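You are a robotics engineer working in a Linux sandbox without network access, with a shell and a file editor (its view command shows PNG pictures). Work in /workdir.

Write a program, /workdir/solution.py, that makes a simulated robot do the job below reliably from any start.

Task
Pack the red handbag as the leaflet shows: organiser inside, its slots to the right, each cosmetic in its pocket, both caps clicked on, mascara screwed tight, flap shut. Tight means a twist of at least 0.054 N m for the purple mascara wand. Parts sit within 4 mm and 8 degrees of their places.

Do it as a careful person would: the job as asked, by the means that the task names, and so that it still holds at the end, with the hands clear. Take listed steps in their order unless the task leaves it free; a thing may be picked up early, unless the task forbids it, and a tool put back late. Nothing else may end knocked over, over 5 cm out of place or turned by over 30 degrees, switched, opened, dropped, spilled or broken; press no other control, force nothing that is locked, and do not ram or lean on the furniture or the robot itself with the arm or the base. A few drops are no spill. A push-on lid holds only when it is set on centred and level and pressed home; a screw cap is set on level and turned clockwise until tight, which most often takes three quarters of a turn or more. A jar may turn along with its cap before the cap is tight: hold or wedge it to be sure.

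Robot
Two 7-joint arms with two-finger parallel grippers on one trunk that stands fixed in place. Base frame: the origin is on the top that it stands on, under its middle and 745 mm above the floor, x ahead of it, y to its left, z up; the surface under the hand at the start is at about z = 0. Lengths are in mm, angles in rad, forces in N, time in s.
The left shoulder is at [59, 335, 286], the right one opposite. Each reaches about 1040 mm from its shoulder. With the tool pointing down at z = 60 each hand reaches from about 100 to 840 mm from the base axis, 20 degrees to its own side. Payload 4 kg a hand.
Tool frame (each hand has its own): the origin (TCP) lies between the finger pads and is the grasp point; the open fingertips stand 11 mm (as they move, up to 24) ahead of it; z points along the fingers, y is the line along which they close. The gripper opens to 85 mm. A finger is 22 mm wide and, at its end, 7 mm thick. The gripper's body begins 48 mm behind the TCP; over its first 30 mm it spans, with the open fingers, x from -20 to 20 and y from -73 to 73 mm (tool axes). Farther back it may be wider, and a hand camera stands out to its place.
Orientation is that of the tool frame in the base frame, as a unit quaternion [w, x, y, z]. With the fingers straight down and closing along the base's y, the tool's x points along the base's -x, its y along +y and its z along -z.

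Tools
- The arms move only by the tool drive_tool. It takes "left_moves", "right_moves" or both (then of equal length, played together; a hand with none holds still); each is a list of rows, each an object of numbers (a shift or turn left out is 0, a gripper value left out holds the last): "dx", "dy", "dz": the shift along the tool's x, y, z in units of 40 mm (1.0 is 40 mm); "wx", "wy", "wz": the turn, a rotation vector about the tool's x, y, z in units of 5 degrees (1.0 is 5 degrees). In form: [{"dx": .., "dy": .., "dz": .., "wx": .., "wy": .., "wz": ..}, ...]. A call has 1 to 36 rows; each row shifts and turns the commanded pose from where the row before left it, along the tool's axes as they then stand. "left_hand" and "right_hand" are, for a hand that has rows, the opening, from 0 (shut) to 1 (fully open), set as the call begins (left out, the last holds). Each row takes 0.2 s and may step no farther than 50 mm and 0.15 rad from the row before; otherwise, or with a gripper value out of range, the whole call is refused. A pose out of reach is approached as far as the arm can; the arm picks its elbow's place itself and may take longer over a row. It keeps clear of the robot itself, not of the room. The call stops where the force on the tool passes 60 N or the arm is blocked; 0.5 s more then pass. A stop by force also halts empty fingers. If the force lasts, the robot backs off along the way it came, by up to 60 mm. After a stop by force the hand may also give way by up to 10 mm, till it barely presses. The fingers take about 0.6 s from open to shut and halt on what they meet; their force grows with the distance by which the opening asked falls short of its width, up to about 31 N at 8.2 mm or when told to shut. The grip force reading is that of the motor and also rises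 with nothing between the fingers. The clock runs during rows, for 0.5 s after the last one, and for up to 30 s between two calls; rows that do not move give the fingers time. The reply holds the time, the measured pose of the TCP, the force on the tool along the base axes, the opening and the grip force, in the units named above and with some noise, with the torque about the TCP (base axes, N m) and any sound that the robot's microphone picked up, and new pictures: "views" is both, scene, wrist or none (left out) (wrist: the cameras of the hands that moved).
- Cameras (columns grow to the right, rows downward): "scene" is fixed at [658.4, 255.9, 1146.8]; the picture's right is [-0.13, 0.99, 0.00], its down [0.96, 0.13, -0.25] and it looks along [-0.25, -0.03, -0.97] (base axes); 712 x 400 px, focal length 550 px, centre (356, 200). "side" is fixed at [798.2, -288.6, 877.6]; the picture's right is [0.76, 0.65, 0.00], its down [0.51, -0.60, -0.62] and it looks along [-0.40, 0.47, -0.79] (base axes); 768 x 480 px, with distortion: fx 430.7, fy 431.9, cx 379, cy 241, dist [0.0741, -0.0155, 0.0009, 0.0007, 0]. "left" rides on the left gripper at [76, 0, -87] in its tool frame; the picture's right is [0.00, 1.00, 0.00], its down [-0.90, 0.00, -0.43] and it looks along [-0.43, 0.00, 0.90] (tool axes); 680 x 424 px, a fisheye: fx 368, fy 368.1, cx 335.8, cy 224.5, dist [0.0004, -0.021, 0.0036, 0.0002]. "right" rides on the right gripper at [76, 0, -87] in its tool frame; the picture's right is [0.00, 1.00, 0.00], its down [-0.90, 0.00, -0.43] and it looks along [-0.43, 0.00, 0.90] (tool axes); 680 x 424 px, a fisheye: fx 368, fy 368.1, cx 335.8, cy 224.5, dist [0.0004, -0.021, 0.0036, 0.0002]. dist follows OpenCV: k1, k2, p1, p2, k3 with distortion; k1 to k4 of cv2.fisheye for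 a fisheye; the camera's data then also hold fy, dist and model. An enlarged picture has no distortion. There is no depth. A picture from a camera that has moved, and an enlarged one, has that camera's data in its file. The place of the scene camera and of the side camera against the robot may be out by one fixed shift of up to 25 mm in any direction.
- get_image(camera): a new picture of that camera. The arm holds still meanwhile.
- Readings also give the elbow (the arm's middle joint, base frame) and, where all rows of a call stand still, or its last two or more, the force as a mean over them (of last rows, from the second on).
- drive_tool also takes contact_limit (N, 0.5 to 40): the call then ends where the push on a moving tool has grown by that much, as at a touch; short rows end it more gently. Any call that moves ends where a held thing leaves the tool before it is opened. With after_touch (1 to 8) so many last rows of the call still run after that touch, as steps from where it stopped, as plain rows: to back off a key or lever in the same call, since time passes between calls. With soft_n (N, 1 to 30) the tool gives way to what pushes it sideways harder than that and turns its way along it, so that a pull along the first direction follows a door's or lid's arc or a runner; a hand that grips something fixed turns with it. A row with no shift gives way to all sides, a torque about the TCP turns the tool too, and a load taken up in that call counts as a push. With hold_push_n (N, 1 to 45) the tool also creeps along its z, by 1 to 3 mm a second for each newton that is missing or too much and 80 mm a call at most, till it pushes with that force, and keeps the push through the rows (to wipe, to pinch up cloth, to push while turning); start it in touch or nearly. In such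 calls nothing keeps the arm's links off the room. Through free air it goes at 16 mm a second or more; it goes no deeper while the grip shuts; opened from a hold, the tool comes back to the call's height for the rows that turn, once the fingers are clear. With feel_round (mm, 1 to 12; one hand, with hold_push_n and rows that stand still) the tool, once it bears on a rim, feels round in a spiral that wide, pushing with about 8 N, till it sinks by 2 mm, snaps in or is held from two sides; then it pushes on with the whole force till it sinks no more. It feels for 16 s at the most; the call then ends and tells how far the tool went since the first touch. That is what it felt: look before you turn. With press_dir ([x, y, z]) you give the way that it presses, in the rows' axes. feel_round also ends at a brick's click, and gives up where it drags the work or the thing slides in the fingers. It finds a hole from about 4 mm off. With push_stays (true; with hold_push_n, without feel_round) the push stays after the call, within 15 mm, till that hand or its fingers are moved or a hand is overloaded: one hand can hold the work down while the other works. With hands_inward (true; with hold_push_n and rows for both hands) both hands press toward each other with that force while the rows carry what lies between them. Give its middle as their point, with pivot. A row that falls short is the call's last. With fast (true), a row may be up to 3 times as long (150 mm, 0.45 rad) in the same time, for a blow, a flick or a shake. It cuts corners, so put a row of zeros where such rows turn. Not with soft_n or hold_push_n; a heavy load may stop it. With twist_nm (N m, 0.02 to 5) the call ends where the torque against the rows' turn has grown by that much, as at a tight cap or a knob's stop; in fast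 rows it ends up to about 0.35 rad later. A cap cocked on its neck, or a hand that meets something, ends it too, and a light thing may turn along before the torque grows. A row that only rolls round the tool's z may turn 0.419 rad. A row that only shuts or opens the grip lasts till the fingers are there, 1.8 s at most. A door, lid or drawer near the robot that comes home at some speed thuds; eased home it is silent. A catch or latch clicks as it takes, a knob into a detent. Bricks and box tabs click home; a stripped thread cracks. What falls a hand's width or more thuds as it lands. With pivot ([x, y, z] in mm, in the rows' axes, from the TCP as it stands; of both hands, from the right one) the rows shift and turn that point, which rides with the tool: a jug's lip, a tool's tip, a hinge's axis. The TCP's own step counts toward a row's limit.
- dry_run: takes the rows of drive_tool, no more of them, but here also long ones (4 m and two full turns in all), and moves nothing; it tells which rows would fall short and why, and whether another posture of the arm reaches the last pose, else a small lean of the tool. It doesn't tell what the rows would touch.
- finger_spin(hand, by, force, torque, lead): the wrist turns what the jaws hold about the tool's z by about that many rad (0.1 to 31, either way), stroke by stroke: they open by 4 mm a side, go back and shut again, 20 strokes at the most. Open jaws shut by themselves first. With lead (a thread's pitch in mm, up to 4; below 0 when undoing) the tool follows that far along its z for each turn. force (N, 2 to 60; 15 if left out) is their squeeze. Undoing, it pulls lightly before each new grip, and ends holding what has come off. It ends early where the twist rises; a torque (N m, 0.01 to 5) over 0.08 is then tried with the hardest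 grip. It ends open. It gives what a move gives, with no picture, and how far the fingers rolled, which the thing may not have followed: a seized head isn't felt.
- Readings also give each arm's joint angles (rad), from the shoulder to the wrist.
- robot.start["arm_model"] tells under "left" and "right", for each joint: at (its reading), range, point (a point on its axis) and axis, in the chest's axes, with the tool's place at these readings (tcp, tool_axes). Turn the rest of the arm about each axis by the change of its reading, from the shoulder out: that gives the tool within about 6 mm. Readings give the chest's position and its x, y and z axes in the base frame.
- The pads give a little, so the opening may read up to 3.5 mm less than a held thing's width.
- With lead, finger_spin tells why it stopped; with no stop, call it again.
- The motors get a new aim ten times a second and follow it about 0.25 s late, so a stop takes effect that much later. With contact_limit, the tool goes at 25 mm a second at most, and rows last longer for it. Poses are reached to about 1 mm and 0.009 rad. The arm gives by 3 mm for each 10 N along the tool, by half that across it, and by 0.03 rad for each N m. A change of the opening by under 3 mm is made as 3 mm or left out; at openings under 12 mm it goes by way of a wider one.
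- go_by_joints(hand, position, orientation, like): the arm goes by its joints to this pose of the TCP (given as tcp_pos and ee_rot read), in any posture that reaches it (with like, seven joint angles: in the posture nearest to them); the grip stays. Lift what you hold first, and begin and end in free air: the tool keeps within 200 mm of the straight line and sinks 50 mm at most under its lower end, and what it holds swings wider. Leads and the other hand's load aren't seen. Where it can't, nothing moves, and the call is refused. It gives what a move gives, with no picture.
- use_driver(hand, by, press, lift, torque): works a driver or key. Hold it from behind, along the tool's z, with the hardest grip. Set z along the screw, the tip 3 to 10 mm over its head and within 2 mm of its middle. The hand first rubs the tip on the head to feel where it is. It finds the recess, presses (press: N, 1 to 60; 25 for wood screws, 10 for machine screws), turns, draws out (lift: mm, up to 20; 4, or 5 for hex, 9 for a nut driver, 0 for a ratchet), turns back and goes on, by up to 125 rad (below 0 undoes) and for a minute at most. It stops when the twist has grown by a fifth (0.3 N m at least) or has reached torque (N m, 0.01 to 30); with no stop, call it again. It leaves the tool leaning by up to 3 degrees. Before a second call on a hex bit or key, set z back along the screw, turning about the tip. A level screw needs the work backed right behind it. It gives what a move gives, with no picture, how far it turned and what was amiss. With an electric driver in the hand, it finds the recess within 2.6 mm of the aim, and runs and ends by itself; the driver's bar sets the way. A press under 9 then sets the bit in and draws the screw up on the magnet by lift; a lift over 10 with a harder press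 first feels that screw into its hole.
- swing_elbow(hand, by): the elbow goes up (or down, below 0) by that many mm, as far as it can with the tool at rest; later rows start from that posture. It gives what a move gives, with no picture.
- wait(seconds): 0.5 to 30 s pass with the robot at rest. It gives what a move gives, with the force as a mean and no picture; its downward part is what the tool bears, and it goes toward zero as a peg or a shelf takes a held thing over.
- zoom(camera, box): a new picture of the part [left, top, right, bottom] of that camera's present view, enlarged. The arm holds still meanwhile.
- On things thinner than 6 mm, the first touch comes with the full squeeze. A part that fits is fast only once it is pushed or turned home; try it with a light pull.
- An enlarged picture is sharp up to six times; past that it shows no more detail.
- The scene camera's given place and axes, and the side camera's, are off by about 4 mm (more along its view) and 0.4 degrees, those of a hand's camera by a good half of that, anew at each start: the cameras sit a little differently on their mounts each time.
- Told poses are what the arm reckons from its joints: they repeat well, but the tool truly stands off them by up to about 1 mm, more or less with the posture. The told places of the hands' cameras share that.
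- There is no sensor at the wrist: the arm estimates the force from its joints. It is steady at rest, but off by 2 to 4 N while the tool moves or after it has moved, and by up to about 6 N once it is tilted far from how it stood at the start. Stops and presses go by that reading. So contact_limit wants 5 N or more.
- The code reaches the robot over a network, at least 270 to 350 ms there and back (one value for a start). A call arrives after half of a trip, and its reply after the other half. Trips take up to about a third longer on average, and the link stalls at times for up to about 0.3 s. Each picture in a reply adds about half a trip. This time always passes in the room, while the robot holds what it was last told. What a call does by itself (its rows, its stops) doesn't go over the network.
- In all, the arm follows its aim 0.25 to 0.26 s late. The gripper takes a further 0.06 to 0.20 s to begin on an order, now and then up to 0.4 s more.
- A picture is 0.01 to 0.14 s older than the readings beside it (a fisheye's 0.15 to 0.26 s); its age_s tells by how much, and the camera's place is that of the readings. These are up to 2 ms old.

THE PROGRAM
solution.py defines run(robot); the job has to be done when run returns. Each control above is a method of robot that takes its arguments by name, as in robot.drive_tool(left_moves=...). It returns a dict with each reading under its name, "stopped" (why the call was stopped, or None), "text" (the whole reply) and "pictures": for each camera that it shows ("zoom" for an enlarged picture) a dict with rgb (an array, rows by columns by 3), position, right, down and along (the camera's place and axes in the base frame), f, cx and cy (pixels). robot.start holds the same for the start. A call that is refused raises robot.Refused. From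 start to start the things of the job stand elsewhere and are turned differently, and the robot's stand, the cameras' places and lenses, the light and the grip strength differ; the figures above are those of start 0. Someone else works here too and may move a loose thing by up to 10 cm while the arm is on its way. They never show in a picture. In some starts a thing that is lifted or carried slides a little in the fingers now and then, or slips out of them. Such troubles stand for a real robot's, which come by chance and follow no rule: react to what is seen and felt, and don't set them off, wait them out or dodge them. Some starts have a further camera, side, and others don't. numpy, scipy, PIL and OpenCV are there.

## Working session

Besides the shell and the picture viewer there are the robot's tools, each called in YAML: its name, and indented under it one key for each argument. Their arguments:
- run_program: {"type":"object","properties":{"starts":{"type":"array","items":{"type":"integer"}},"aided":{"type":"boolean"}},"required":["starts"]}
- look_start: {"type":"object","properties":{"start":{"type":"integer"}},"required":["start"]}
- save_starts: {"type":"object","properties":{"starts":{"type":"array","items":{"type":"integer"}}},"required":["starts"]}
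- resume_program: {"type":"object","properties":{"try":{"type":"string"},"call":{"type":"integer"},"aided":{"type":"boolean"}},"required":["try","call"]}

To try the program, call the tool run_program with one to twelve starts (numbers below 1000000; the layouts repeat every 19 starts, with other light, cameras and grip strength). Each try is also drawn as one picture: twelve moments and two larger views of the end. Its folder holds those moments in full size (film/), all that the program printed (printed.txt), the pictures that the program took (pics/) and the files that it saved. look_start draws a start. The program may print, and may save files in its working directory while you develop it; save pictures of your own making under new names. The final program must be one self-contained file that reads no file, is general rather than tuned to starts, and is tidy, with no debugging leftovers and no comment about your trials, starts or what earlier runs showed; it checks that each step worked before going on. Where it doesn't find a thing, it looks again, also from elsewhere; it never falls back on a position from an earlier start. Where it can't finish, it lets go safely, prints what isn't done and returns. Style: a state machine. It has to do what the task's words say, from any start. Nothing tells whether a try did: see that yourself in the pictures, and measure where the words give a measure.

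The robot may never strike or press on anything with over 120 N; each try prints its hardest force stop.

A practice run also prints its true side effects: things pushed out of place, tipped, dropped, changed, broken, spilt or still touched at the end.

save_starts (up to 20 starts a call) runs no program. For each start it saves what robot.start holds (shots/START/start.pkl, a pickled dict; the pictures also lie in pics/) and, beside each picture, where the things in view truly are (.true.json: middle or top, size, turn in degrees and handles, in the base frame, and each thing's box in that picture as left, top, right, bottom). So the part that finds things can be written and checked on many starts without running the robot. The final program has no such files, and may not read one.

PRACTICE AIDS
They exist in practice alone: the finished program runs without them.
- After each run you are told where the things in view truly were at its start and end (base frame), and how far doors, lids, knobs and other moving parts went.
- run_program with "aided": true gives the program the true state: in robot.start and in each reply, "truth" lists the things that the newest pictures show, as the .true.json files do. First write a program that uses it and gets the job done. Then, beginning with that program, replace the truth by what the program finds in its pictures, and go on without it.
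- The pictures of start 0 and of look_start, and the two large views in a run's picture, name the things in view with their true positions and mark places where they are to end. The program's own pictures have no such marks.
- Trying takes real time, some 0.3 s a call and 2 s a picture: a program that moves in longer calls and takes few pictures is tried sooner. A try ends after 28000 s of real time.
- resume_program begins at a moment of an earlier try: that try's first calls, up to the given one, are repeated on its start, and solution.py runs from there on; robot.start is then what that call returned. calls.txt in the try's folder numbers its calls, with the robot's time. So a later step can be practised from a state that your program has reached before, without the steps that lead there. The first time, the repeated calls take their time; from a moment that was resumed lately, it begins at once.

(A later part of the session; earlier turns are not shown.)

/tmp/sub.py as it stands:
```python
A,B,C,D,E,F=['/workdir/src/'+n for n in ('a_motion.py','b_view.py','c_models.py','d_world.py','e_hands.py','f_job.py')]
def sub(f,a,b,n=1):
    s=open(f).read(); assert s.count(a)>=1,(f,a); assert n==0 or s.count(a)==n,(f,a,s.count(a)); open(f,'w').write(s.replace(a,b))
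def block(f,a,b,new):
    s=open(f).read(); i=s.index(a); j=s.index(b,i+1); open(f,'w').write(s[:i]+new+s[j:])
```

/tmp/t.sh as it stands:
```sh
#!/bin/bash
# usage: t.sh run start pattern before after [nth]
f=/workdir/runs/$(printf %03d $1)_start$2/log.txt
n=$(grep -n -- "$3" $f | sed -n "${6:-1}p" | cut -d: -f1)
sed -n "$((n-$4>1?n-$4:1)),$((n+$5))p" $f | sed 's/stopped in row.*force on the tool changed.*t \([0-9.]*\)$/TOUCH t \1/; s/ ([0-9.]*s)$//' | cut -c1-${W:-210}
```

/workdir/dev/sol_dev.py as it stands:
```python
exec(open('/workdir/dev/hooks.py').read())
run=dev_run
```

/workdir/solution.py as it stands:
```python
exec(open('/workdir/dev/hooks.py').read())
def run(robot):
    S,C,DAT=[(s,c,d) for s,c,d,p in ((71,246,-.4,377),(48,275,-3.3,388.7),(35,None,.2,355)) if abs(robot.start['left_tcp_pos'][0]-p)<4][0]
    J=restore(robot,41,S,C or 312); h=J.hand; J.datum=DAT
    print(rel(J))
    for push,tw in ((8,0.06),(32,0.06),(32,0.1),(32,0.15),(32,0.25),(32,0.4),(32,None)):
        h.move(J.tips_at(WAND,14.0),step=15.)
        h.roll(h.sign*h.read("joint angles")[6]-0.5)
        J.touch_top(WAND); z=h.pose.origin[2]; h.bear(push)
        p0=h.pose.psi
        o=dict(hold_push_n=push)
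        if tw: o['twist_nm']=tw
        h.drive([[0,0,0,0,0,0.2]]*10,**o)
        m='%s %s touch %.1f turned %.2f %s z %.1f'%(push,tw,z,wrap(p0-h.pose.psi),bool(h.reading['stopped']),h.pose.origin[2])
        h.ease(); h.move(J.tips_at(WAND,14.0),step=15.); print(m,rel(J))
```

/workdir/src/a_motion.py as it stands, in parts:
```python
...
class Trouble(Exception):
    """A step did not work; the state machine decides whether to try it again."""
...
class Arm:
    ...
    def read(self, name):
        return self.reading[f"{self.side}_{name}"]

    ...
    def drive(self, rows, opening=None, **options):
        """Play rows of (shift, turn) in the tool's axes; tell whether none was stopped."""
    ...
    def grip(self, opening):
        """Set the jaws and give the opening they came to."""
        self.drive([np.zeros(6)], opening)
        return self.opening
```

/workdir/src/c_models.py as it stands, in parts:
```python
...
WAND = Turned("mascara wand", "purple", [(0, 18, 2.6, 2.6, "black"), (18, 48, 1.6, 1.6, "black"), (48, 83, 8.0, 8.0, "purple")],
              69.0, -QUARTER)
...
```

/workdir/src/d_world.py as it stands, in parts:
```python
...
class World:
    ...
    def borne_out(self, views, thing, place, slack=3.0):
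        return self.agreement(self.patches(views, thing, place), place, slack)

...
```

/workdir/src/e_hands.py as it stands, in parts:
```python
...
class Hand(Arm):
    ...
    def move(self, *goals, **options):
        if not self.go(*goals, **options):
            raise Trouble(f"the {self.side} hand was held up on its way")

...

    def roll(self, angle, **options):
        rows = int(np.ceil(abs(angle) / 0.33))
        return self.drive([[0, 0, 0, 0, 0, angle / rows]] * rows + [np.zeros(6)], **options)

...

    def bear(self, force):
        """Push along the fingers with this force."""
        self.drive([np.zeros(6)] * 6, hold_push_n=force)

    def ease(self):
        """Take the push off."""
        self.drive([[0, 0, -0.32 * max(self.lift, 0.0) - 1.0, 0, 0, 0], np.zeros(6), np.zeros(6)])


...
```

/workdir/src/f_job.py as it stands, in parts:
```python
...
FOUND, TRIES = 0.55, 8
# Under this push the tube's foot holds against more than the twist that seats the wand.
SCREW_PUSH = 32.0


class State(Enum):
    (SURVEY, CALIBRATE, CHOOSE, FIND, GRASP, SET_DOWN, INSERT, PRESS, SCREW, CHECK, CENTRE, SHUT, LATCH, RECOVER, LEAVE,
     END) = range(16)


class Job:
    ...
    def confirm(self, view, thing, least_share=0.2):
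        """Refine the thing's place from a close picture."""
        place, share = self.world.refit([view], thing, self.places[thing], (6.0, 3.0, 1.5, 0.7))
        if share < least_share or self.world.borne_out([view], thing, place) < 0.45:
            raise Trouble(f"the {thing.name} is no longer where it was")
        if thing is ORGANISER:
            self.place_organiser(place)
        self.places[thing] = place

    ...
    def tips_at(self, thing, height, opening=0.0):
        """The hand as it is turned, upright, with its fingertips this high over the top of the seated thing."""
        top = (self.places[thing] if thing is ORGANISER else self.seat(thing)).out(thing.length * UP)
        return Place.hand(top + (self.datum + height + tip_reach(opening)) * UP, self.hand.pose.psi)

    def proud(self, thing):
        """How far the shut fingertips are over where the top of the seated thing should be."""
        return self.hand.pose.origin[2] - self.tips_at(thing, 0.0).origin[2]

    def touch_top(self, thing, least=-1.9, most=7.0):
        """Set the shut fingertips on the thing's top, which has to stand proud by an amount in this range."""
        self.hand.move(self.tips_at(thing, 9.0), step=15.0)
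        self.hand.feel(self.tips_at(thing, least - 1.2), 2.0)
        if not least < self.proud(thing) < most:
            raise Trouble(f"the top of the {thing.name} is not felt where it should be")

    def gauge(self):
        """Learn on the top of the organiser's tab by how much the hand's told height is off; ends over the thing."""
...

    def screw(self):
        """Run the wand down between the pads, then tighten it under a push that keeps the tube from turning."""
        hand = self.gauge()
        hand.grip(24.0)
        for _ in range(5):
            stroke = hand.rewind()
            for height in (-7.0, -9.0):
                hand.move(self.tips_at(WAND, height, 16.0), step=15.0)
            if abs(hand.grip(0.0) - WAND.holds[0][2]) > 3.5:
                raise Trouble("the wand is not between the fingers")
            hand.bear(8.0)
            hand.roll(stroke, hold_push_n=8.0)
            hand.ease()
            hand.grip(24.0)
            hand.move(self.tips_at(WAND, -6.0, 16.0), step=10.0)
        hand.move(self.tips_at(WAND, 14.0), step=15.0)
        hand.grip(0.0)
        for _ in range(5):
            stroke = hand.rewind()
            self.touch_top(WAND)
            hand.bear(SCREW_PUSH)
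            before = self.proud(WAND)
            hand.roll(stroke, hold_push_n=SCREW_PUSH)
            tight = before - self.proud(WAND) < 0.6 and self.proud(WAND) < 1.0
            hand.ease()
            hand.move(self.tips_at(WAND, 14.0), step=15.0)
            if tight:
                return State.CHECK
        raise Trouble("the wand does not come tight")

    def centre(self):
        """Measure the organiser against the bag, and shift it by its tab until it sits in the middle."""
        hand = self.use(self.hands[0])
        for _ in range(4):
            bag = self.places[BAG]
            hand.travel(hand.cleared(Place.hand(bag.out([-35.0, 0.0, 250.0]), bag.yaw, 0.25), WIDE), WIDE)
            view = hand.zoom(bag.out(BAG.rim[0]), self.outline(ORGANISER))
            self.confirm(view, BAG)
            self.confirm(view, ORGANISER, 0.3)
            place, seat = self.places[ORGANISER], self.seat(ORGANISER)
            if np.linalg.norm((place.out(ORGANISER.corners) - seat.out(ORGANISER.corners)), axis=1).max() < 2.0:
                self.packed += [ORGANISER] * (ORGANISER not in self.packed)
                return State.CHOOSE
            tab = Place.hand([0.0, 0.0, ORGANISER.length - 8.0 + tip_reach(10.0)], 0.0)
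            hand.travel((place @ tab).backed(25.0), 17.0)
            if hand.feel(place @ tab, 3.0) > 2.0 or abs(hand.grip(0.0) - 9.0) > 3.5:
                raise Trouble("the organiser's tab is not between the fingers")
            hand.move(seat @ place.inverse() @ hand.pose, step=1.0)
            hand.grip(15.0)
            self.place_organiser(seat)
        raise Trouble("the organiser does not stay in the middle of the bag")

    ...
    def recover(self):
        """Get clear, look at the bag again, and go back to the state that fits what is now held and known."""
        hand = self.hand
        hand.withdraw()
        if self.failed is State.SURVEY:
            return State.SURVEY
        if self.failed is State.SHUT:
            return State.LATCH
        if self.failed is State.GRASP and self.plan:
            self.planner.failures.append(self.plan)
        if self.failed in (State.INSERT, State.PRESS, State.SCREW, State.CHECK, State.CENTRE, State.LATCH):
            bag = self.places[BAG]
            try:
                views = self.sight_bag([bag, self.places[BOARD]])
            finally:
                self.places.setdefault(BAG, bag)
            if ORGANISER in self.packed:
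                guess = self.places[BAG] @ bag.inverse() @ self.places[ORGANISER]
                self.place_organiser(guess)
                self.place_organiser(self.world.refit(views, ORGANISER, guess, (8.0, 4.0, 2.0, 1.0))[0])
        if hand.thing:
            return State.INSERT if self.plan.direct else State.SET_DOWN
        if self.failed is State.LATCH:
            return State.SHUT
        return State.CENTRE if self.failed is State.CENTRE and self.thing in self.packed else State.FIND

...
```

```bash
cd /workdir; cat > /tmp/e2.py <<'E'
exec(open('/tmp/sub.py').read())
block(E,'''    def roll(self''','''    def bear(''','''    def roll(self, angle, step=0.33, **options):
        """Turn clockwise about the fingers; tell whether nothing stopped that."""
        rows = int(np.ceil(abs(angle) / step)) or 1
        return self.drive([[0, 0, 0, 0, 0, angle / rows]] * rows + [np.zeros(6)], **options)

    def rewind(self, stroke):
        """Roll to where a stroke of this angle begins that lies in the middle of the wrist's range."""
        self.roll(self.sign * self.read("joint angles")[6] - stroke / 2)

''')
block(F,'''    def screw(self''','''    def centre(''','''    def screw(self):
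        """Run the wand down between the pads."""
        hand, stroke = self.gauge(), 4.6
        hand.grip(24.0)
        for _ in range(5):
            hand.rewind(stroke)
            for height in (-7.0, -9.0):
                hand.move(self.tips_at(WAND, height, 16.0), step=15.0)
            if abs(hand.grip(0.0) - WAND.holds[0][2]) > 3.5:
                raise Trouble("the wand is not between the fingers")
            hand.bear(8.0)
            hand.roll(stroke, hold_push_n=8.0)
            hand.ease()
            hand.grip(24.0)
            hand.move(self.tips_at(WAND, -6.0, 16.0), step=10.0)
        return State.TIGHTEN

    def tighten(self):
        """Turn the wand by its top, under a push that keeps the tube from turning, until it has twice borne the twist."""
        hand, stroke, borne = self.hand, 2.4, 0
        hand.move(self.tips_at(WAND, 14.0), step=15.0)
        hand.grip(0.0)
        for twist in TWISTS:
            hand.rewind(stroke)
            self.touch_top(WAND)
            down = self.proud(WAND) < 1.8
            hand.bear(SCREW_PUSH)
            borne += not hand.roll(stroke, 0.2, hold_push_n=SCREW_PUSH, twist_nm=twist) and down
            hand.ease()
            hand.move(self.tips_at(WAND, 14.0), step=15.0)
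            if borne == 2:
                return State.CHECK
        raise Trouble("the wand does not come tight")

''')
sub(F,'''# Under this push the tube's foot holds against more than the twist that seats the wand.
SCREW_PUSH = 32.0
''','''# The twists to tighten the wand to, stroke by stroke, in N m: 0.054 and a margin for the reading. The push holds its tube.
TWISTS, SCREW_PUSH = (0.14, 0.13, 0.12, 0.11, 0.1, 0.09, 0.09), 32.0
''')
sub(F,'''PRESS, SCREW, CHECK, CENTRE, SHUT, LATCH, RECOVER, LEAVE,
     END) = range(16)''','''PRESS, SCREW, TIGHTEN, CHECK, CENTRE, SHUT, LATCH,
     RECOVER, LEAVE, END) = range(17)''')
sub(F,'State.PRESS, State.SCREW, State.CHECK','State.PRESS, State.SCREW, State.TIGHTEN, State.CHECK')
E
python3 /tmp/e2.py; cp dev/sol_dev.py solution.py; grep -n "TROUBLE" runs/041_start{35,56,70}/log.txt;  W=200 /tmp/t.sh 41 56 TROUBLE 8 2 1
```

```text
runs/041_start35/log.txt:317:!! TROUBLE the lipstick cap slipped out of the fingers
runs/041_start56/log.txt:61:!! TROUBLE the organiser is not between the fingers
runs/041_start56/log.txt:141:!! TROUBLE the perfume slipped out of the fingers
runs/041_start56/log.txt:198:!! TROUBLE the perfume slipped out of the fingers
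runs/041_start56/log.txt:439:!! TROUBLE the lipstick cap slipped out of the fingers
runs/041_start70/log.txt:382:!! TROUBLE the mascara wand slipped out of the fingers
 #23 drive l 19 {'left_hand': 0.28} [255.7, 32.1, 188.2] F [1.3, 0.1, 1.2] op 23.6 E [140, 251, 691]   t 63.0
 #24 shot 8 left 
    refit organiser [255.9  32.4  72. ] -0.2 share 0.89 moved [0.2 0.3 0. ] TRUE [255.0, 32.0, 72.0] 90.0 t0 ov004
    borne_out organiser 0.83
 #25 drive l 4  [256.1, 32.0, 148.2] F [0.7, -0.5, 1.3] op 23.6 E [158, 229, 682]   t 65.2
 #26 drive l 9 {'contact_limit': 6.0} [256.2, 32.3, 117.6] F [0.8, -0.9, 1.5] op 23.6 E [172, 211, 674]   t 67.8
 #27 drive l 1 {'left_hand': 0.0} [256.3, 32.3, 117.7] F [1.1, -0.8, 1.4] op 0.0 E [172, 211, 674]   t 69.3
 #28 drive l 1 {'left_hand': 0.24} [256.2, 32.3, 117.7] F [1.5, -1.4, 0.6] op 20.1 E [173, 211, 674]   t 70.8
!! TROUBLE the organiser is not between the fingers
== RECOVER organiser call 28 t 70.8
 #29 drive l 5  [256.3, 32.9, 173.7] F [-0.9, -2.2, -0.7] op 20.1 E [146, 246, 689]   t 72.6
```

```bash
cd /workdir; python3 - <<'E'
exec(open('/tmp/sub.py').read())
sub(F,'''        if share < least_share or self.world.borne_out([view], thing, place) < 0.45:''','''        if share < least_share or share < 0.7 and self.world.borne_out([view], thing, place) < 0.45:''')
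E
cat > /tmp/s2.py <<'E'
import re,glob,sys
n=0
for d in sorted(glob.glob('runs/0[234]*_start*')):
    try: L=open(d+'/log.txt').read().split('\n')
    except: continue
    if not L[0].startswith('== SURVEY'): continue
    n+=1; st=None; tg=0; pos=None
    for i,l in enumerate(L):
        m=re.match(r'== (\w+) (.*) call',l)
        if m: st=m[1]
        m=re.match(r' #\d+ \w+ \w \d+ (\{.*\})? (\[.*?\]) F.* t ([\d.]+)$',l)
        if m:
            t=float(m[3]); pos=m[2]
            if m[1]=="{'left_hand': 0.0}" or m[1]=="{'right_hand': 0.0}": tg=t; pg=pos
        if 'slipped out' in l:
            th=l.split('the ')[1].split(' slipped')[0]
            nx=[x for x in L[i:i+60] if 'search '+th+' ->' in x and 'None' not in x]
            print(d[5:],st,th,'dt %.1f'%(t-tg),'from',pg,'at',pos,re.sub(r'.*TRUE (.*) \(.*',r'\1',nx[0]) if nx else '?')
print(n)
E
python3 /tmp/s2.py
```

```text
031_start5 GRASP perfume dt 1.9 from [142.8, 140.1, 29.7] at [142.6, 139.1, 131.9] [151.0, 70.0, 12.0] 73.0 t90
031_start5 GRASP perfume dt 3.3 from [155.9, 66.1, 29.1] at [156.5, 115.8, 151.0] [155.0, 73.0, 12.0] -103.0 t90
034_start3 GRASP blusher compact dt 1.9 from [306.0, 624.1, 78.4] at [307.0, 624.3, 158.5] [307.0, 630.0, 40.0] 88.0 t0
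041_start35 SET_DOWN lipstick cap dt 5.9 from [292.6, -2.0, 48.9] at [287.4, -1.0, 194.8] [289.0, -34.0, 31.0] 113.0 t89
041_start48 GRASP blusher compact dt 1.8 from [612.2, 432.0, 79.3] at [611.7, 431.1, 168.1] [618.0, 435.0, 40.0] 44.0 t0
041_start56 SET_DOWN perfume dt 6.9 from [154.5, 251.1, 32.9] at [183.7, 107.3, 234.0] [101.0, 45.0, 12.0] 64.0 t90
041_start56 INSERT perfume dt 5.4 from [312.0, -30.5, 89.2] at [370.5, 117.8, 236.0] [353.0, 50.0, 62.0] -74.0 t0
041_start56 GRASP lipstick cap dt 2.3 from [302.1, -6.6, 49.7] at [301.3, -6.9, 176.3] [279.0, -18.0, 31.0] -58.0 t89
041_start70 GRASP mascara wand dt 1.4 from [454.4, 29.0, 121.8] at [454.7, 29.1, 178.2] [455.0, 30.0, 70.0] 82.0 t0
46
```

run_program:
  starts: [75,76,77,78,79,80,81,82,83,84,85,86]
  aided: true

```text
start 75: the program ran to its end; ended at 870 s after 424 calls; force stops 0; side effects: none; picture: runs/045_start75/film.png
truly, at the start (base frame, mm): red handbag middle [360.0, 290.0, 80.0], turned 90.0 degrees; beige organiser middle [255.0, 32.0, 72.0], turned 90.0 degrees; gold lipstick middle [473.0, -105.0, 36.0], turned -103.0 degrees; purple mascara middle [375.0, 30.0, 41.0], turned 90.0 degrees; teal perfume spray middle [145.0, 258.0, 11.0], turned -88.0 degrees; orange serum bottle middle [420.0, 490.0, 69.0], turned 90.0 degrees; pink highlighter carton middle [310.0, 510.0, 46.0], turned 90.0 degrees; black blusher compact middle [310.0, 590.0, 40.0], turned 90.0 degrees; gold lipstick cap middle [528.0, -51.0, 10.0], turned -160.0 degrees; purple mascara wand middle [455.0, 30.0, 70.0], turned 90.0 degrees; teal perfume cap middle [455.0, 100.0, 35.0], turned 90.0 degrees; steel wand stand middle [455.0, 30.0, 49.0], turned 90.0 degrees; red handbag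 flap middle [250.0, 290.0, 163.0], turned to 172.0 degrees (shut 0.0, open 172.0); white work board middle [350.0, 290.0, 11.0], turned 90.0 degrees
truly, at the end (base frame, mm): red handbag middle [361.0, 290.0, 80.0], turned 90.0 degrees; beige organiser middle [361.0, 289.0, 78.0], turned 90.0 degrees; gold lipstick middle [362.0, 192.0, 71.0], turned -79.0 degrees; purple mascara middle [362.0, 224.0, 66.0], turned -137.0 degrees; teal perfume spray middle [362.0, 257.0, 75.0], turned -147.0 degrees; orange serum bottle middle [361.0, 322.0, 82.0], turned 90.0 degrees; pink highlighter carton middle [362.0, 358.0, 71.0], turned 90.0 degrees; black blusher compact middle [361.0, 390.0, 65.0], turned 90.0 degrees; gold lipstick cap middle [362.0, 192.0, 90.0], turned -2.0 degrees; purple mascara wand middle [362.0, 224.0, 91.0], turned -176.0 degrees; teal perfume cap middle [362.0, 257.0, 108.0], turned 90.0 degrees; handbag leaflet middle [29.0, 620.0, 133.0], turned 82.0 degrees; red handbag flap middle [381.0, 290.0, 126.0], turned to -0.0 degrees (shut 0.0, open 172.0)
truly, parts that move: red handbag flap turns from 0 (shut) to 172 (open) degrees: 172 at the start, -0 to 172 on the way, -0 at the end
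The handbag is packed and shut.

start 76: the program ran to its end; ended at 867 s after 423 calls; force stops 0; side effects: none; picture: runs/045_start76/film.png
truly, at the start (base frame, mm): red handbag middle [355.0, 293.0, 80.0], turned 90.0 degrees; beige organiser middle [251.0, 34.0, 72.0], turned 90.0 degrees; gold lipstick middle [371.0, -37.0, 46.0], turned 90.0 degrees; purple mascara middle [371.0, 33.0, 41.0], turned 90.0 degrees; teal perfume spray middle [523.0, 239.0, 40.0], turned 43.0 degrees; orange serum bottle middle [415.0, 493.0, 69.0], turned 90.0 degrees; pink highlighter carton middle [305.0, 513.0, 46.0], turned 90.0 degrees; black blusher compact middle [305.0, 593.0, 40.0], turned 90.0 degrees; gold lipstick cap middle [463.0, -108.0, 10.0], turned 120.0 degrees; purple mascara wand middle [451.0, 33.0, 70.0], turned 90.0 degrees; teal perfume cap middle [450.0, 103.0, 35.0], turned 90.0 degrees; steel wand stand middle [451.0, 33.0, 49.0], turned 90.0 degrees; red handbag flap middle [245.0, 292.0, 163.0], turned to 172.0 degrees (shut 0.0, open 172.0); white work board middle [345.0, 293.0, 11.0], turned 90.0 degrees
truly, at the end (base frame, mm): red handbag middle [356.0, 293.0, 80.0], turned 90.0 degrees; beige organiser middle [357.0, 294.0, 78.0], turned 90.0 degrees; gold lipstick middle [357.0, 198.0, 71.0], turned 123.0 degrees; purple mascara middle [358.0, 230.0, 66.0], turned -132.0 degrees; teal perfume spray middle [357.0, 262.0, 75.0], turned 41.0 degrees; orange serum bottle middle [357.0, 327.0, 82.0], turned 90.0 degrees; pink highlighter carton middle [358.0, 363.0, 71.0], turned 90.0 degrees; black blusher compact middle [357.0, 395.0, 65.0], turned 90.0 degrees; gold lipstick cap middle [357.0, 198.0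, 90.0], turned 6.0 degrees; purple mascara wand middle [358.0, 230.0, 91.0], turned -171.0 degrees; teal perfume cap middle [357.0, 262.0, 108.0], turned 90.0 degrees; handbag leaflet middle [40.0, 615.0, 133.0], turned 81.0 degrees; red handbag flap middle [377.0, 293.0, 126.0], turned to -0.0 degrees (shut 0.0, open 172.0)
truly, parts that move: red handbag flap turns from 0 (shut) to 172 (open) degrees: 172 at the start, -0 to 172 on the way, -0 at the end
The handbag is packed and shut.

start 77: the program ran to its end; ended at 757 s after 383 calls; force stops 0; side effects: none; picture: runs/045_start77/film.png
truly, at the start (base frame, mm): red handbag middle [374.0, 303.0, 80.0], turned 89.0 degrees; beige organiser middle [263.0, 48.0, 72.0], turned 89.0 degrees; gold lipstick middle [381.0, -27.0, 46.0], turned 89.0 degrees; purple mascara middle [383.0, 43.0, 41.0], turned 89.0 degrees; teal perfume spray middle [384.0, 113.0, 50.0], turned 89.0 degrees; orange serum bottle middle [438.0, 502.0, 69.0], turned 89.0 degrees; pink highlighter carton middle [329.0, 524.0, 46.0], turned 89.0 degrees; black blusher compact middle [331.0, 604.0, 40.0], turned 89.0 degrees; gold lipstick cap middle [461.0, -29.0, 31.0], turned 89.0 degrees; purple mascara wand middle [463.0, 41.0, 70.0], turned 89.0 degrees; teal perfume cap middle [464.0, 111.0, 35.0], turned 89.0 degrees; red handbag flap middle [264.0, 306.0, 163.0], turned to 172.0 degrees (shut 0.0, open 172.0); steel wand stand middle [463.0, 41.0, 49.0], turned 89.0 degrees; white work board middle [364.0, 304.0, 11.0], turned 89.0 degrees
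truly, at the end (base frame, mm): red handbag middle [374.0, 303.0, 80.0], turned 89.0 degrees; beige organiser middle [375.0, 301.0, 78.0], turned 89.0 degrees; gold lipstick middle [374.0, 206.0, 71.0], turned 123.0 degrees; purple mascara middle [375.0, 238.0, 66.0], turned -152.0 degrees; teal perfume spray middle [375.0, 270.0, 75.0], turned 89.0 degrees; orange serum bottle middle [376.0, 333.0, 82.0], turned 88.0 degrees; pink highlighter carton middle [377.0, 369.0, 71.0], turned 89.0 degrees; black blusher compact middle [377.0, 402.0, 65.0], turned 90.0 degrees; gold lipstick cap middle [374.0, 206.0, 90.0], turned 134.0 degrees; purple mascara wand middle [375.0, 238.0, 91.0], turned -162.0 degrees; teal perfume cap middle [375.0, 270.0, 108.0], turned 89.0 degrees; red handbag flap middle [395.0, 303.0, 126.0], turned to -0.0 degrees (shut 0.0, open 172.0); handbag leaflet middle [2.0, 657.0, 133.0], turned 101.0 degrees
truly, parts that move: red handbag flap turns from 0 (shut) to 172 (open) degrees: 172 at the start, -0 to 172 on the way, -0 at the end
grasp: the lipstick cap slipped out of the fingers
The handbag is packed and shut.

start 78: the program ran to its end; ended at 797 s after 406 calls; force stops 0; side effects: none; picture: runs/045_start78/film.png
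truly, at the start (base frame, mm): red handbag middle [366.0, 314.0, 80.0], turned 91.0 degrees; beige organiser middle [264.0, 55.0, 72.0], turned 91.0 degrees; gold lipstick middle [385.0, -15.0, 46.0], turned 91.0 degrees; purple mascara middle [384.0, 55.0, 41.0], turned 91.0 degrees; teal perfume spray middle [383.0, 125.0, 50.0], turned 91.0 degrees; orange serum bottle middle [423.0, 515.0, 69.0], turned 91.0 degrees; pink highlighter carton middle [313.0, 534.0, 46.0], turned 91.0 degrees; black blusher compact middle [312.0, 614.0, 40.0], turned 91.0 degrees; gold lipstick cap middle [481.0, -76.0, 10.0], turned -66.0 degrees; purple mascara wand middle [464.0, 56.0, 70.0], turned 91.0 degrees; teal perfume cap middle [463.0, 126.0, 35.0], turned 91.0 degrees; red handbag flap middle [256.0, 313.0, 163.0], turned to 172.0 degrees (shut 0.0, open 172.0); steel wand stand middle [464.0, 56.0, 49.0], turned 91.0 degrees; white work board middle [356.0, 314.0, 11.0], turned 91.0 degrees
truly, at the end (base frame, mm): red handbag middle [366.0, 314.0, 80.0], turned 91.0 degrees; beige organiser middle [367.0, 315.0, 78.0], turned 90.0 degrees; gold lipstick middle [368.0, 218.0, 71.0], turned 124.0 degrees; purple mascara middle [368.0, 251.0, 66.0], turned -177.0 degrees; teal perfume spray middle [368.0, 283.0, 75.0], turned 92.0 degrees; orange serum bottle middle [367.0, 349.0, 82.0], turned 91.0 degrees; pink highlighter carton middle [367.0, 384.0, 71.0], turned 90.0 degrees; black blusher compact middle [367.0, 415.0, 65.0], turned 90.0 degrees; gold lipstick cap middle [368.0, 218.0, 90.0], turned 89.0 degrees; purple mascara wand middle [368.0, 251.0, 91.0], turned 171.0 degrees; teal perfume cap middle [368.0, 283.0, 108.0], turned 91.0 degrees; red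 handbag flap middle [387.0, 315.0, 126.0], turned to -0.0 degrees (shut 0.0, open 172.0); handbag leaflet middle [-5.0, 620.0, 133.0], turned 85.0 degrees
truly, parts that move: red handbag flap turns from 0 (shut) to 172 (open) degrees: 172 at the start, -0 to 172 on the way, -0 at the end
The handbag is packed and shut.

start 79: the program ran to its end; ended at 702 s after 352 calls; force stops 0; side effects: none; picture: runs/045_start79/film.png
truly, at the start (base frame, mm): red handbag middle [346.0, 328.0, 80.0], turned 88.0 degrees; beige organiser middle [232.0, 74.0, 72.0], turned 88.0 degrees; gold lipstick middle [417.0, -65.0, 36.0], turned -6.0 degrees; purple mascara middle [351.0, 68.0, 41.0], turned 88.0 degrees; teal perfume spray middle [354.0, 137.0, 50.0], turned 88.0 degrees; orange serum bottle middle [413.0, 526.0, 69.0], turned 88.0 degrees; pink highlighter carton middle [304.0, 550.0, 46.0], turned 88.0 degrees; black blusher compact middle [307.0, 630.0, 40.0], turned 88.0 degrees; gold lipstick cap middle [429.0, -5.0, 31.0], turned 88.0 degrees; purple mascara wand middle [431.0, 65.0, 70.0], turned 88.0 degrees; teal perfume cap middle [434.0, 135.0, 35.0], turned 88.0 degrees; steel wand stand middle [431.0, 65.0, 49.0], turned 88.0 degrees; red handbag flap middle [236.0, 332.0, 163.0], turned to 172.0 degrees (shut 0.0, open 172.0); white work board middle [336.0, 328.0, 11.0], turned 88.0 degrees
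truly, at the end (base frame, mm): red handbag middle [346.0, 328.0, 80.0], turned 88.0 degrees; beige organiser middle [348.0, 327.0, 78.0], turned 88.0 degrees; gold lipstick middle [345.0, 230.0, 71.0], turned 31.0 degrees; purple mascara middle [346.0, 263.0, 66.0], turned 162.0 degrees; teal perfume spray middle [347.0, 296.0, 75.0], turned 88.0 degrees; orange serum bottle middle [350.0, 361.0, 82.0], turned 88.0 degrees; pink highlighter carton middle [351.0, 396.0, 71.0], turned 88.0 degrees; black blusher compact middle [352.0, 428.0, 65.0], turned 88.0 degrees; gold lipstick cap middle [345.0, 230.0, 90.0], turned 103.0 degrees; purple mascara wand middle [346.0, 263.0, 91.0], turned 149.0 degrees; teal perfume cap middle [347.0, 296.0, 108.0], turned 88.0 degrees; red handbag flap middle [367.0, 327.0, 126.0], turned to -0.0 degrees (shut 0.0, open 172.0); handbag leaflet middle [-34.0, 636.0, 133.0], turned 103.0 degrees
truly, parts that move: red handbag flap turns from 0 (shut) to 172 (open) degrees: 172 at the start, -0 to 172 on the way, -0 at the end
The handbag is packed and shut.

start 80: the program ran to its end; ended at 1097 s after 549 calls; force stops 0; side effects: none; picture: runs/045_start80/film.png
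truly, at the start (base frame, mm): red handbag middle [343.0, 327.0, 80.0], turned 88.0 degrees; beige organiser middle [230.0, 73.0, 72.0], turned 88.0 degrees; gold lipstick middle [546.0, 50.0, 9.0], turned 87.0 degrees; purple mascara middle [350.0, 67.0, 41.0], turned 88.0 degrees; teal perfume spray middle [352.0, 137.0, 50.0], turned 88.0 degrees; orange serum bottle middle [410.0, 525.0, 69.0], turned 88.0 degrees; pink highlighter carton middle [301.0, 549.0, 46.0], turned 88.0 degrees; black blusher compact middle [303.0, 629.0, 40.0], turned 88.0 degrees; gold lipstick cap middle [530.0, -73.0, 10.0], turned -127.0 degrees; purple mascara wand middle [430.0, 64.0, 70.0], turned 88.0 degrees; teal perfume cap middle [432.0, 134.0, 35.0], turned 88.0 degrees; red handbag flap middle [233.0, 331.0, 163.0], turned to 172.0 degrees (shut 0.0, open 172.0); steel wand stand middle [430.0, 64.0, 49.0], turned 88.0 degrees; white work board middle [333.0, 328.0, 11.0], turned 88.0 degrees
truly, at the end (base frame, mm): red handbag middle [344.0, 328.0, 80.0], turned 88.0 degrees; beige organiser middle [345.0, 327.0, 78.0], turned 88.0 degrees; gold lipstick middle [341.0, 231.0, 71.0], turned -114.0 degrees; purple mascara middle [343.0, 263.0, 66.0], turned 66.0 degrees; teal perfume spray middle [344.0, 296.0, 75.0], turned 75.0 degrees; orange serum bottle middle [346.0, 360.0, 82.0], turned 88.0 degrees; pink highlighter carton middle [347.0, 395.0, 71.0], turned 88.0 degrees; black blusher compact middle [348.0, 428.0, 65.0], turned 87.0 degrees; gold lipstick cap middle [341.0, 231.0, 90.0], turned -15.0 degrees; purple mascara wand middle [343.0, 263.0, 91.0], turned 21.0 degrees; teal perfume cap middle [344.0, 296.0, 108.0], turned 73.0 degrees; red handbag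 flap middle [365.0, 327.0, 126.0], turned to -0.0 degrees (shut 0.0, open 172.0)
truly, parts that move: red handbag flap turns from 0 (shut) to 172 (open) degrees: 172 at the start, -0 to 172 on the way, -0 at the end
grasp: the perfume is no longer where it was
grasp: the mascara is no longer where it was
grasp: the mascara is no longer where it was
grasp: the lipstick slipped out of the fingers
grasp: the perfume cap is no longer where it was
grasp: the lipstick cap is no longer where it was
grasp: the mascara wand is no longer where it was
grasp: the blusher compact is no longer where it was
grasp: the blusher compact is no longer where it was
grasp: the blusher compact is no longer where it was
The handbag is packed and shut.

start 81: the program ran to its end; ended at 818 s after 403 calls; force stops 0; side effects: none; picture: runs/045_start81/film.png
truly, at the start (base frame, mm): red handbag middle [368.0, 296.0, 80.0], turned 91.0 degrees; beige organiser middle [270.0, 36.0, 72.0], turned 91.0 degrees; gold lipstick middle [192.0, 40.0, 36.0], turned -35.0 degrees; purple mascara middle [390.0, 37.0, 41.0], turned 91.0 degrees; teal perfume spray middle [138.0, 142.0, 11.0], turned 78.0 degrees; orange serum bottle middle [423.0, 498.0, 69.0], turned 91.0 degrees; pink highlighter carton middle [312.0, 515.0, 46.0], turned 91.0 degrees; black blusher compact middle [310.0, 595.0, 40.0], turned 91.0 degrees; gold lipstick cap middle [472.0, -31.0, 31.0], turned 91.0 degrees; purple mascara wand middle [470.0, 39.0, 70.0], turned 91.0 degrees; teal perfume cap middle [468.0, 109.0, 35.0], turned 91.0 degrees; red handbag flap middle [258.0, 293.0, 163.0], turned to 172.0 degrees (shut 0.0, open 172.0); steel wand stand middle [470.0, 39.0, 49.0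], turned 91.0 degrees; white work board middle [358.0, 296.0, 11.0], turned 91.0 degrees
truly, at the end (base frame, mm): red handbag middle [369.0, 297.0, 80.0], turned 91.0 degrees; beige organiser middle [370.0, 298.0, 78.0], turned 91.0 degrees; gold lipstick middle [372.0, 203.0, 71.0], turned 12.0 degrees; purple mascara middle [372.0, 235.0, 66.0], turned -133.0 degrees; teal perfume spray middle [370.0, 267.0, 75.0], turned -10.0 degrees; orange serum bottle middle [369.0, 331.0, 82.0], turned 91.0 degrees; pink highlighter carton middle [370.0, 367.0, 71.0], turned 91.0 degrees; black blusher compact middle [370.0, 399.0, 65.0], turned 91.0 degrees; gold lipstick cap middle [372.0, 203.0, 90.0], turned 122.0 degrees; purple mascara wand middle [372.0, 235.0, 91.0], turned -171.0 degrees; teal perfume cap middle [370.0, 267.0, 109.0], turned 89.0 degrees; red handbag flap middle [390.0, 297.0, 126.0], turned to -0.0 degrees (shut 0.0, open 172.0); handbag leaflet middle [-3.0, 679.0, 133.0], turned 97.0 degrees
truly, parts that move: red handbag flap turns from 0 (shut) to 172 (open) degrees: 172 at the start, -0 to 172 on the way, -0 at the end
grasp: the organiser is no longer where it was
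The handbag is packed and shut.

start 82: the program ran to its end; ended at 741 s after 381 calls; force stops 0; side effects: none; picture: runs/045_start82/film.png
truly, at the start (base frame, mm): red handbag middle [347.0, 312.0, 80.0], turned 86.0 degrees; beige organiser middle [225.0, 61.0, 72.0], turned 86.0 degrees; gold lipstick middle [446.0, -86.0, 36.0], turned -36.0 degrees; purple mascara middle [345.0, 51.0, 41.0], turned 86.0 degrees; teal perfume spray middle [514.0, 305.0, 40.0], turned -71.0 degrees; orange serum bottle middle [420.0, 507.0, 69.0], turned 86.0 degrees; pink highlighter carton middle [312.0, 535.0, 46.0], turned 86.0 degrees; black blusher compact middle [317.0, 614.0, 40.0], turned 86.0 degrees; gold lipstick cap middle [420.0, -24.0, 31.0], turned 86.0 degrees; purple mascara wand middle [424.0, 46.0, 70.0], turned 86.0 degrees; teal perfume cap middle [429.0, 116.0, 35.0], turned 86.0 degrees; steel wand stand middle [424.0, 46.0, 49.0], turned 86.0 degrees; red handbag flap middle [237.0, 319.0, 163.0], turned to 172.0 degrees (shut 0.0, open 172.0); white work board middle [337.0, 312.0, 11.0], turned 86.0 degrees
truly, at the end (base frame, mm): red handbag middle [347.0, 312.0, 80.0], turned 86.0 degrees; beige organiser middle [351.0, 309.0, 78.0], turned 85.0 degrees; gold lipstick middle [343.0, 213.0, 71.0], turned -10.0 degrees; purple mascara middle [346.0, 245.0, 66.0], turned 145.0 degrees; teal perfume spray middle [348.0, 278.0, 75.0], turned -70.0 degrees; orange serum bottle middle [420.0, 507.0, 69.0], turned 86.0 degrees; pink highlighter carton middle [411.0, 598.0, 58.0], turned 56.0 degrees; black blusher compact middle [360.0, 409.0, 65.0], turned 87.0 degrees; gold lipstick cap middle [343.0, 213.0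, 90.0], turned 100.0 degrees; purple mascara wand middle [346.0, 245.0, 91.0], turned 134.0 degrees; teal perfume cap middle [348.0, 278.0, 108.0], turned 87.0 degrees; red handbag flap middle [238.0, 319.0, 163.0], turned to 172.0 degrees (shut 0.0, open 172.0); handbag leaflet middle [-37.0, 626.0, 133.0], turned 92.0 degrees
truly, parts that move: red handbag flap turns from 0 (shut) to 172 (open) degrees: 172 at the start, 172 to 172 on the way, 172 at the end
insert: the highlighter carton does not go in
insert: the organiser is no longer where it was
insert: the organiser is no longer where it was
recover: the handbag is not to be seen
recover: the handbag is not to be seen
recover: the handbag is not to be seen
recover: the handbag is not to be seen
recover: the handbag is not to be seen
Not done: highlighter carton, serum, flap.

start 83: the program ran to its end; ended at 878 s after 423 calls; force stops 0; side effects: none; picture: runs/045_start83/film.png
truly, at the start (base frame, mm): red handbag middle [355.0, 301.0, 80.0], turned 88.0 degrees; beige organiser middle [239.0, 47.0, 72.0], turned 88.0 degrees; gold lipstick middle [516.0, 202.0, 36.0], turned 77.0 degrees; purple mascara middle [359.0, 41.0, 41.0], turned 88.0 degrees; teal perfume spray middle [362.0, 110.0, 50.0], turned 88.0 degrees; orange serum bottle middle [423.0, 498.0, 69.0], turned 88.0 degrees; pink highlighter carton middle [314.0, 523.0, 46.0], turned 88.0 degrees; black blusher compact middle [317.0, 603.0, 40.0], turned 88.0 degrees; gold lipstick cap middle [467.0, -111.0, 10.0], turned -64.0 degrees; purple mascara wand middle [439.0, 37.0, 70.0], turned 88.0 degrees; teal perfume cap middle [442.0, 107.0, 35.0], turned 88.0 degrees; steel wand stand middle [439.0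, 37.0, 49.0], turned 88.0 degrees; red handbag flap middle [245.0, 305.0, 163.0], turned to 172.0 degrees (shut 0.0, open 172.0); white work board middle [345.0, 301.0, 11.0], turned 88.0 degrees
truly, at the end (base frame, mm): red handbag middle [355.0, 301.0, 80.0], turned 88.0 degrees; beige organiser middle [357.0, 301.0, 78.0], turned 88.0 degrees; gold lipstick middle [354.0, 206.0, 71.0], turned 77.0 degrees; purple mascara middle [355.0, 238.0, 66.0], turned -169.0 degrees; teal perfume spray middle [356.0, 271.0, 75.0], turned 87.0 degrees; orange serum bottle middle [358.0, 335.0, 82.0], turned -37.0 degrees; pink highlighter carton middle [358.0, 370.0, 71.0], turned 88.0 degrees; black blusher compact middle [360.0, 402.0, 65.0], turned 88.0 degrees; gold lipstick cap middle [354.0, 205.0, 91.0], turned 128.0 degrees; purple mascara wand middle [355.0, 238.0, 91.0], turned 169.0 degrees; teal perfume cap middle [356.0, 271.0, 109.0], turned 88.0 degrees; red handbag flap middle [376.0, 300.0, 126.0], turned to -0.0 degrees (shut 0.0, open 172.0); handbag leaflet middle [-5.0, 634.0, 133.0], turned 74.0 degrees
truly, parts that move: red handbag flap turns from 0 (shut) to 172 (open) degrees: 172 at the start, -0 to 172 on the way, -0 at the end
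grasp: the serum slipped out of the fingers
The handbag is packed and shut.

start 84: the program ran to its end; ended at 696 s after 363 calls; force stops 0; side effects: none; picture: runs/045_start84/film.png
truly, at the start (base frame, mm): red handbag middle [343.0, 310.0, 80.0], turned 86.0 degrees; beige organiser middle [221.0, 59.0, 72.0], turned 86.0 degrees; gold lipstick middle [336.0, -21.0, 46.0], turned 86.0 degrees; purple mascara middle [340.0, 49.0, 41.0], turned 86.0 degrees; teal perfume spray middle [345.0, 119.0, 50.0], turned 86.0 degrees; orange serum bottle middle [417.0, 505.0, 69.0], turned 86.0 degrees; pink highlighter carton middle [308.0, 533.0, 46.0], turned 86.0 degrees; black blusher compact middle [314.0, 612.0, 40.0], turned 86.0 degrees; gold lipstick cap middle [415.0, -26.0, 31.0], turned 86.0 degrees; purple mascara wand middle [420.0, 44.0, 70.0], turned 86.0 degrees; teal perfume cap middle [425.0, 114.0, 35.0], turned 86.0 degrees; steel wand stand middle [420.0, 44.0, 49.0], turned 86.0 degrees; red handbag flap middle [233.0, 317.0, 163.0], turned to 172.0 degrees (shut 0.0, open 172.0); white work board middle [333.0, 310.0, 11.0], turned 86.0 degrees
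truly, at the end (base frame, mm): red handbag middle [343.0, 309.0, 80.0], turned 86.0 degrees; beige organiser middle [344.0, 309.0, 78.0], turned 86.0 degrees; gold lipstick middle [338.0, 212.0, 71.0], turned 119.0 degrees; purple mascara middle [340.0, 245.0, 66.0], turned 176.0 degrees; teal perfume spray middle [342.0, 278.0, 75.0], turned 71.0 degrees; orange serum bottle middle [347.0, 342.0, 82.0], turned 86.0 degrees; pink highlighter carton middle [349.0, 377.0, 71.0], turned 86.0 degrees; black blusher compact middle [352.0, 409.0, 65.0], turned 86.0 degrees; gold lipstick cap middle [338.0, 212.0, 90.0], turned 100.0 degrees; purple mascara wand middle [340.0, 245.0, 91.0], turned 175.0 degrees; teal perfume cap middle [342.0, 278.0, 108.0], turned 86.0 degrees; red handbag flap middle [364.0, 308.0, 126.0], turned to -0.0 degrees (shut 0.0, open 172.0); handbag leaflet middle [-21.0, 662.0, 133.0], turned 91.0 degrees
truly, parts that move: red handbag flap turns from 0 (shut) to 172 (open) degrees: 172 at the start, -0 to 172 on the way, -0 at the end
The handbag is packed and shut.

start 85: the program ran to its end; ended at 810 s after 412 calls; force stops 0; side effects: none; picture: runs/045_start85/film.png
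truly, at the start (base frame, mm): red handbag middle [313.0, 305.0, 80.0], turned 89.0 degrees; beige organiser middle [201.0, 49.0, 72.0], turned 89.0 degrees; gold lipstick middle [320.0, -25.0, 46.0], turned 89.0 degrees; purple mascara middle [321.0, 45.0, 41.0], turned 89.0 degrees; teal perfume spray middle [323.0, 115.0, 50.0], turned 89.0 degrees; orange serum bottle middle [374.0, 504.0, 69.0], turned 89.0 degrees; pink highlighter carton middle [265.0, 526.0, 46.0], turned 89.0 degrees; black blusher compact middle [266.0, 606.0, 40.0], turned 89.0 degrees; gold lipstick cap middle [454.0, -90.0, 9.0], turned -81.0 degrees; purple mascara wand middle [401.0, 43.0, 70.0], turned 89.0 degrees; teal perfume cap middle [403.0, 113.0, 35.0], turned 89.0 degrees; red handbag flap middle [203.0, 307.0, 163.0], turned to 172.0 degrees (shut 0.0, open 172.0); white work board middle [301.0, 305.0, 11.0], turned 89.0 degrees; steel wand stand middle [401.0, 43.0, 49.0], turned 89.0 degrees
truly, at the end (base frame, mm): red handbag middle [314.0, 305.0, 80.0], turned 89.0 degrees; beige organiser middle [315.0, 305.0, 78.0], turned 88.0 degrees; gold lipstick middle [312.0, 209.0, 71.0], turned 123.0 degrees; purple mascara middle [314.0, 241.0, 66.0], turned -127.0 degrees; teal perfume spray middle [314.0, 275.0, 75.0], turned 91.0 degrees; orange serum bottle middle [316.0, 338.0, 82.0], turned 89.0 degrees; pink highlighter carton middle [318.0, 375.0, 71.0], turned 88.0 degrees; black blusher compact middle [319.0, 406.0, 65.0], turned 87.0 degrees; gold lipstick cap middle [312.0, 209.0, 90.0], turned -13.0 degrees; purple mascara wand middle [314.0, 241.0, 91.0], turned -167.0 degrees; teal perfume cap middle [314.0, 275.0, 108.0], turned 89.0 degrees; red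 handbag flap middle [334.0, 304.0, 126.0], turned to -0.0 degrees (shut 0.0, open 172.0)
truly, parts that move: red handbag flap turns from 0 (shut) to 172 (open) degrees: 172 at the start, -0 to 172 on the way, -0 at the end
The handbag is packed and shut.

start 86: the program ran to its end; ended at 749 s after 390 calls; force stops 0; side effects: none; picture: runs/045_start86/film.png
truly, at the start (base frame, mm): red handbag middle [437.0, 191.0, 80.0], turned 44.0 degrees; beige organiser middle [178.0, 87.0, 72.0], turned 44.0 degrees; gold lipstick middle [210.0, -49.0, 46.0], turned 44.0 degrees; purple mascara middle [260.0, -1.0, 41.0], turned 44.0 degrees; teal perfume spray middle [300.0, 313.0, 40.0], turned -170.0 degrees; orange serum bottle middle [622.0, 287.0, 69.0], turned 44.0 degrees; pink highlighter carton middle [560.0, 380.0, 46.0], turned 44.0 degrees; black blusher compact middle [617.0, 435.0, 40.0], turned 44.0 degrees; gold lipstick cap middle [265.0, -107.0, 31.0], turned 44.0 degrees; purple mascara wand middle [316.0, -58.0, 70.0], turned 44.0 degrees; teal perfume cap middle [366.0, -10.0, 35.0], turned 44.0 degrees; red handbag flap middle [360.0, 270.0, 163.0], turned to 172.0 degrees (shut 0.0, open 172.0); steel wand stand middle [316.0, -58.0, 49.0], turned 44.0 degrees; handbag leaflet middle [289.0, 597.0, 133.0], turned 50.0 degrees; white work board middle [430.0, 198.0, 11.0], turned 44.0 degrees
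truly, at the end (base frame, mm): red handbag middle [438.0, 190.0, 80.0], turned 44.0 degrees; beige organiser middle [437.0, 188.0, 78.0], turned 44.0 degrees; gold lipstick middle [368.0, 122.0, 71.0], turned 45.0 degrees; purple mascara middle [391.0, 144.0, 66.0], turned 151.0 degrees; teal perfume spray middle [415.0, 167.0, 75.0], turned -11.0 degrees; orange serum bottle middle [461.0, 211.0, 82.0], turned 43.0 degrees; pink highlighter carton middle [487.0, 235.0, 71.0], turned 44.0 degrees; black blusher compact middle [510.0, 258.0, 65.0], turned 44.0 degrees; gold lipstick cap middle [368.0, 122.0, 91.0], turned 45.0 degrees; purple mascara wand middle [391.0, 144.0, 91.0], turned 151.0 degrees; teal perfume cap middle [415.0, 167.0, 108.0], turned 44.0 degrees; handbag leaflet middle [289.0, 597.0, 133.0], turned 50.0 degrees
truly, parts that move: red handbag flap turns from 0 (shut) to 172 (open) degrees: 172 at the start, -0 to 172 on the way, -0 at the end
calibrate: the pictures of the organiser do not agree
The handbag is packed and shut.
```

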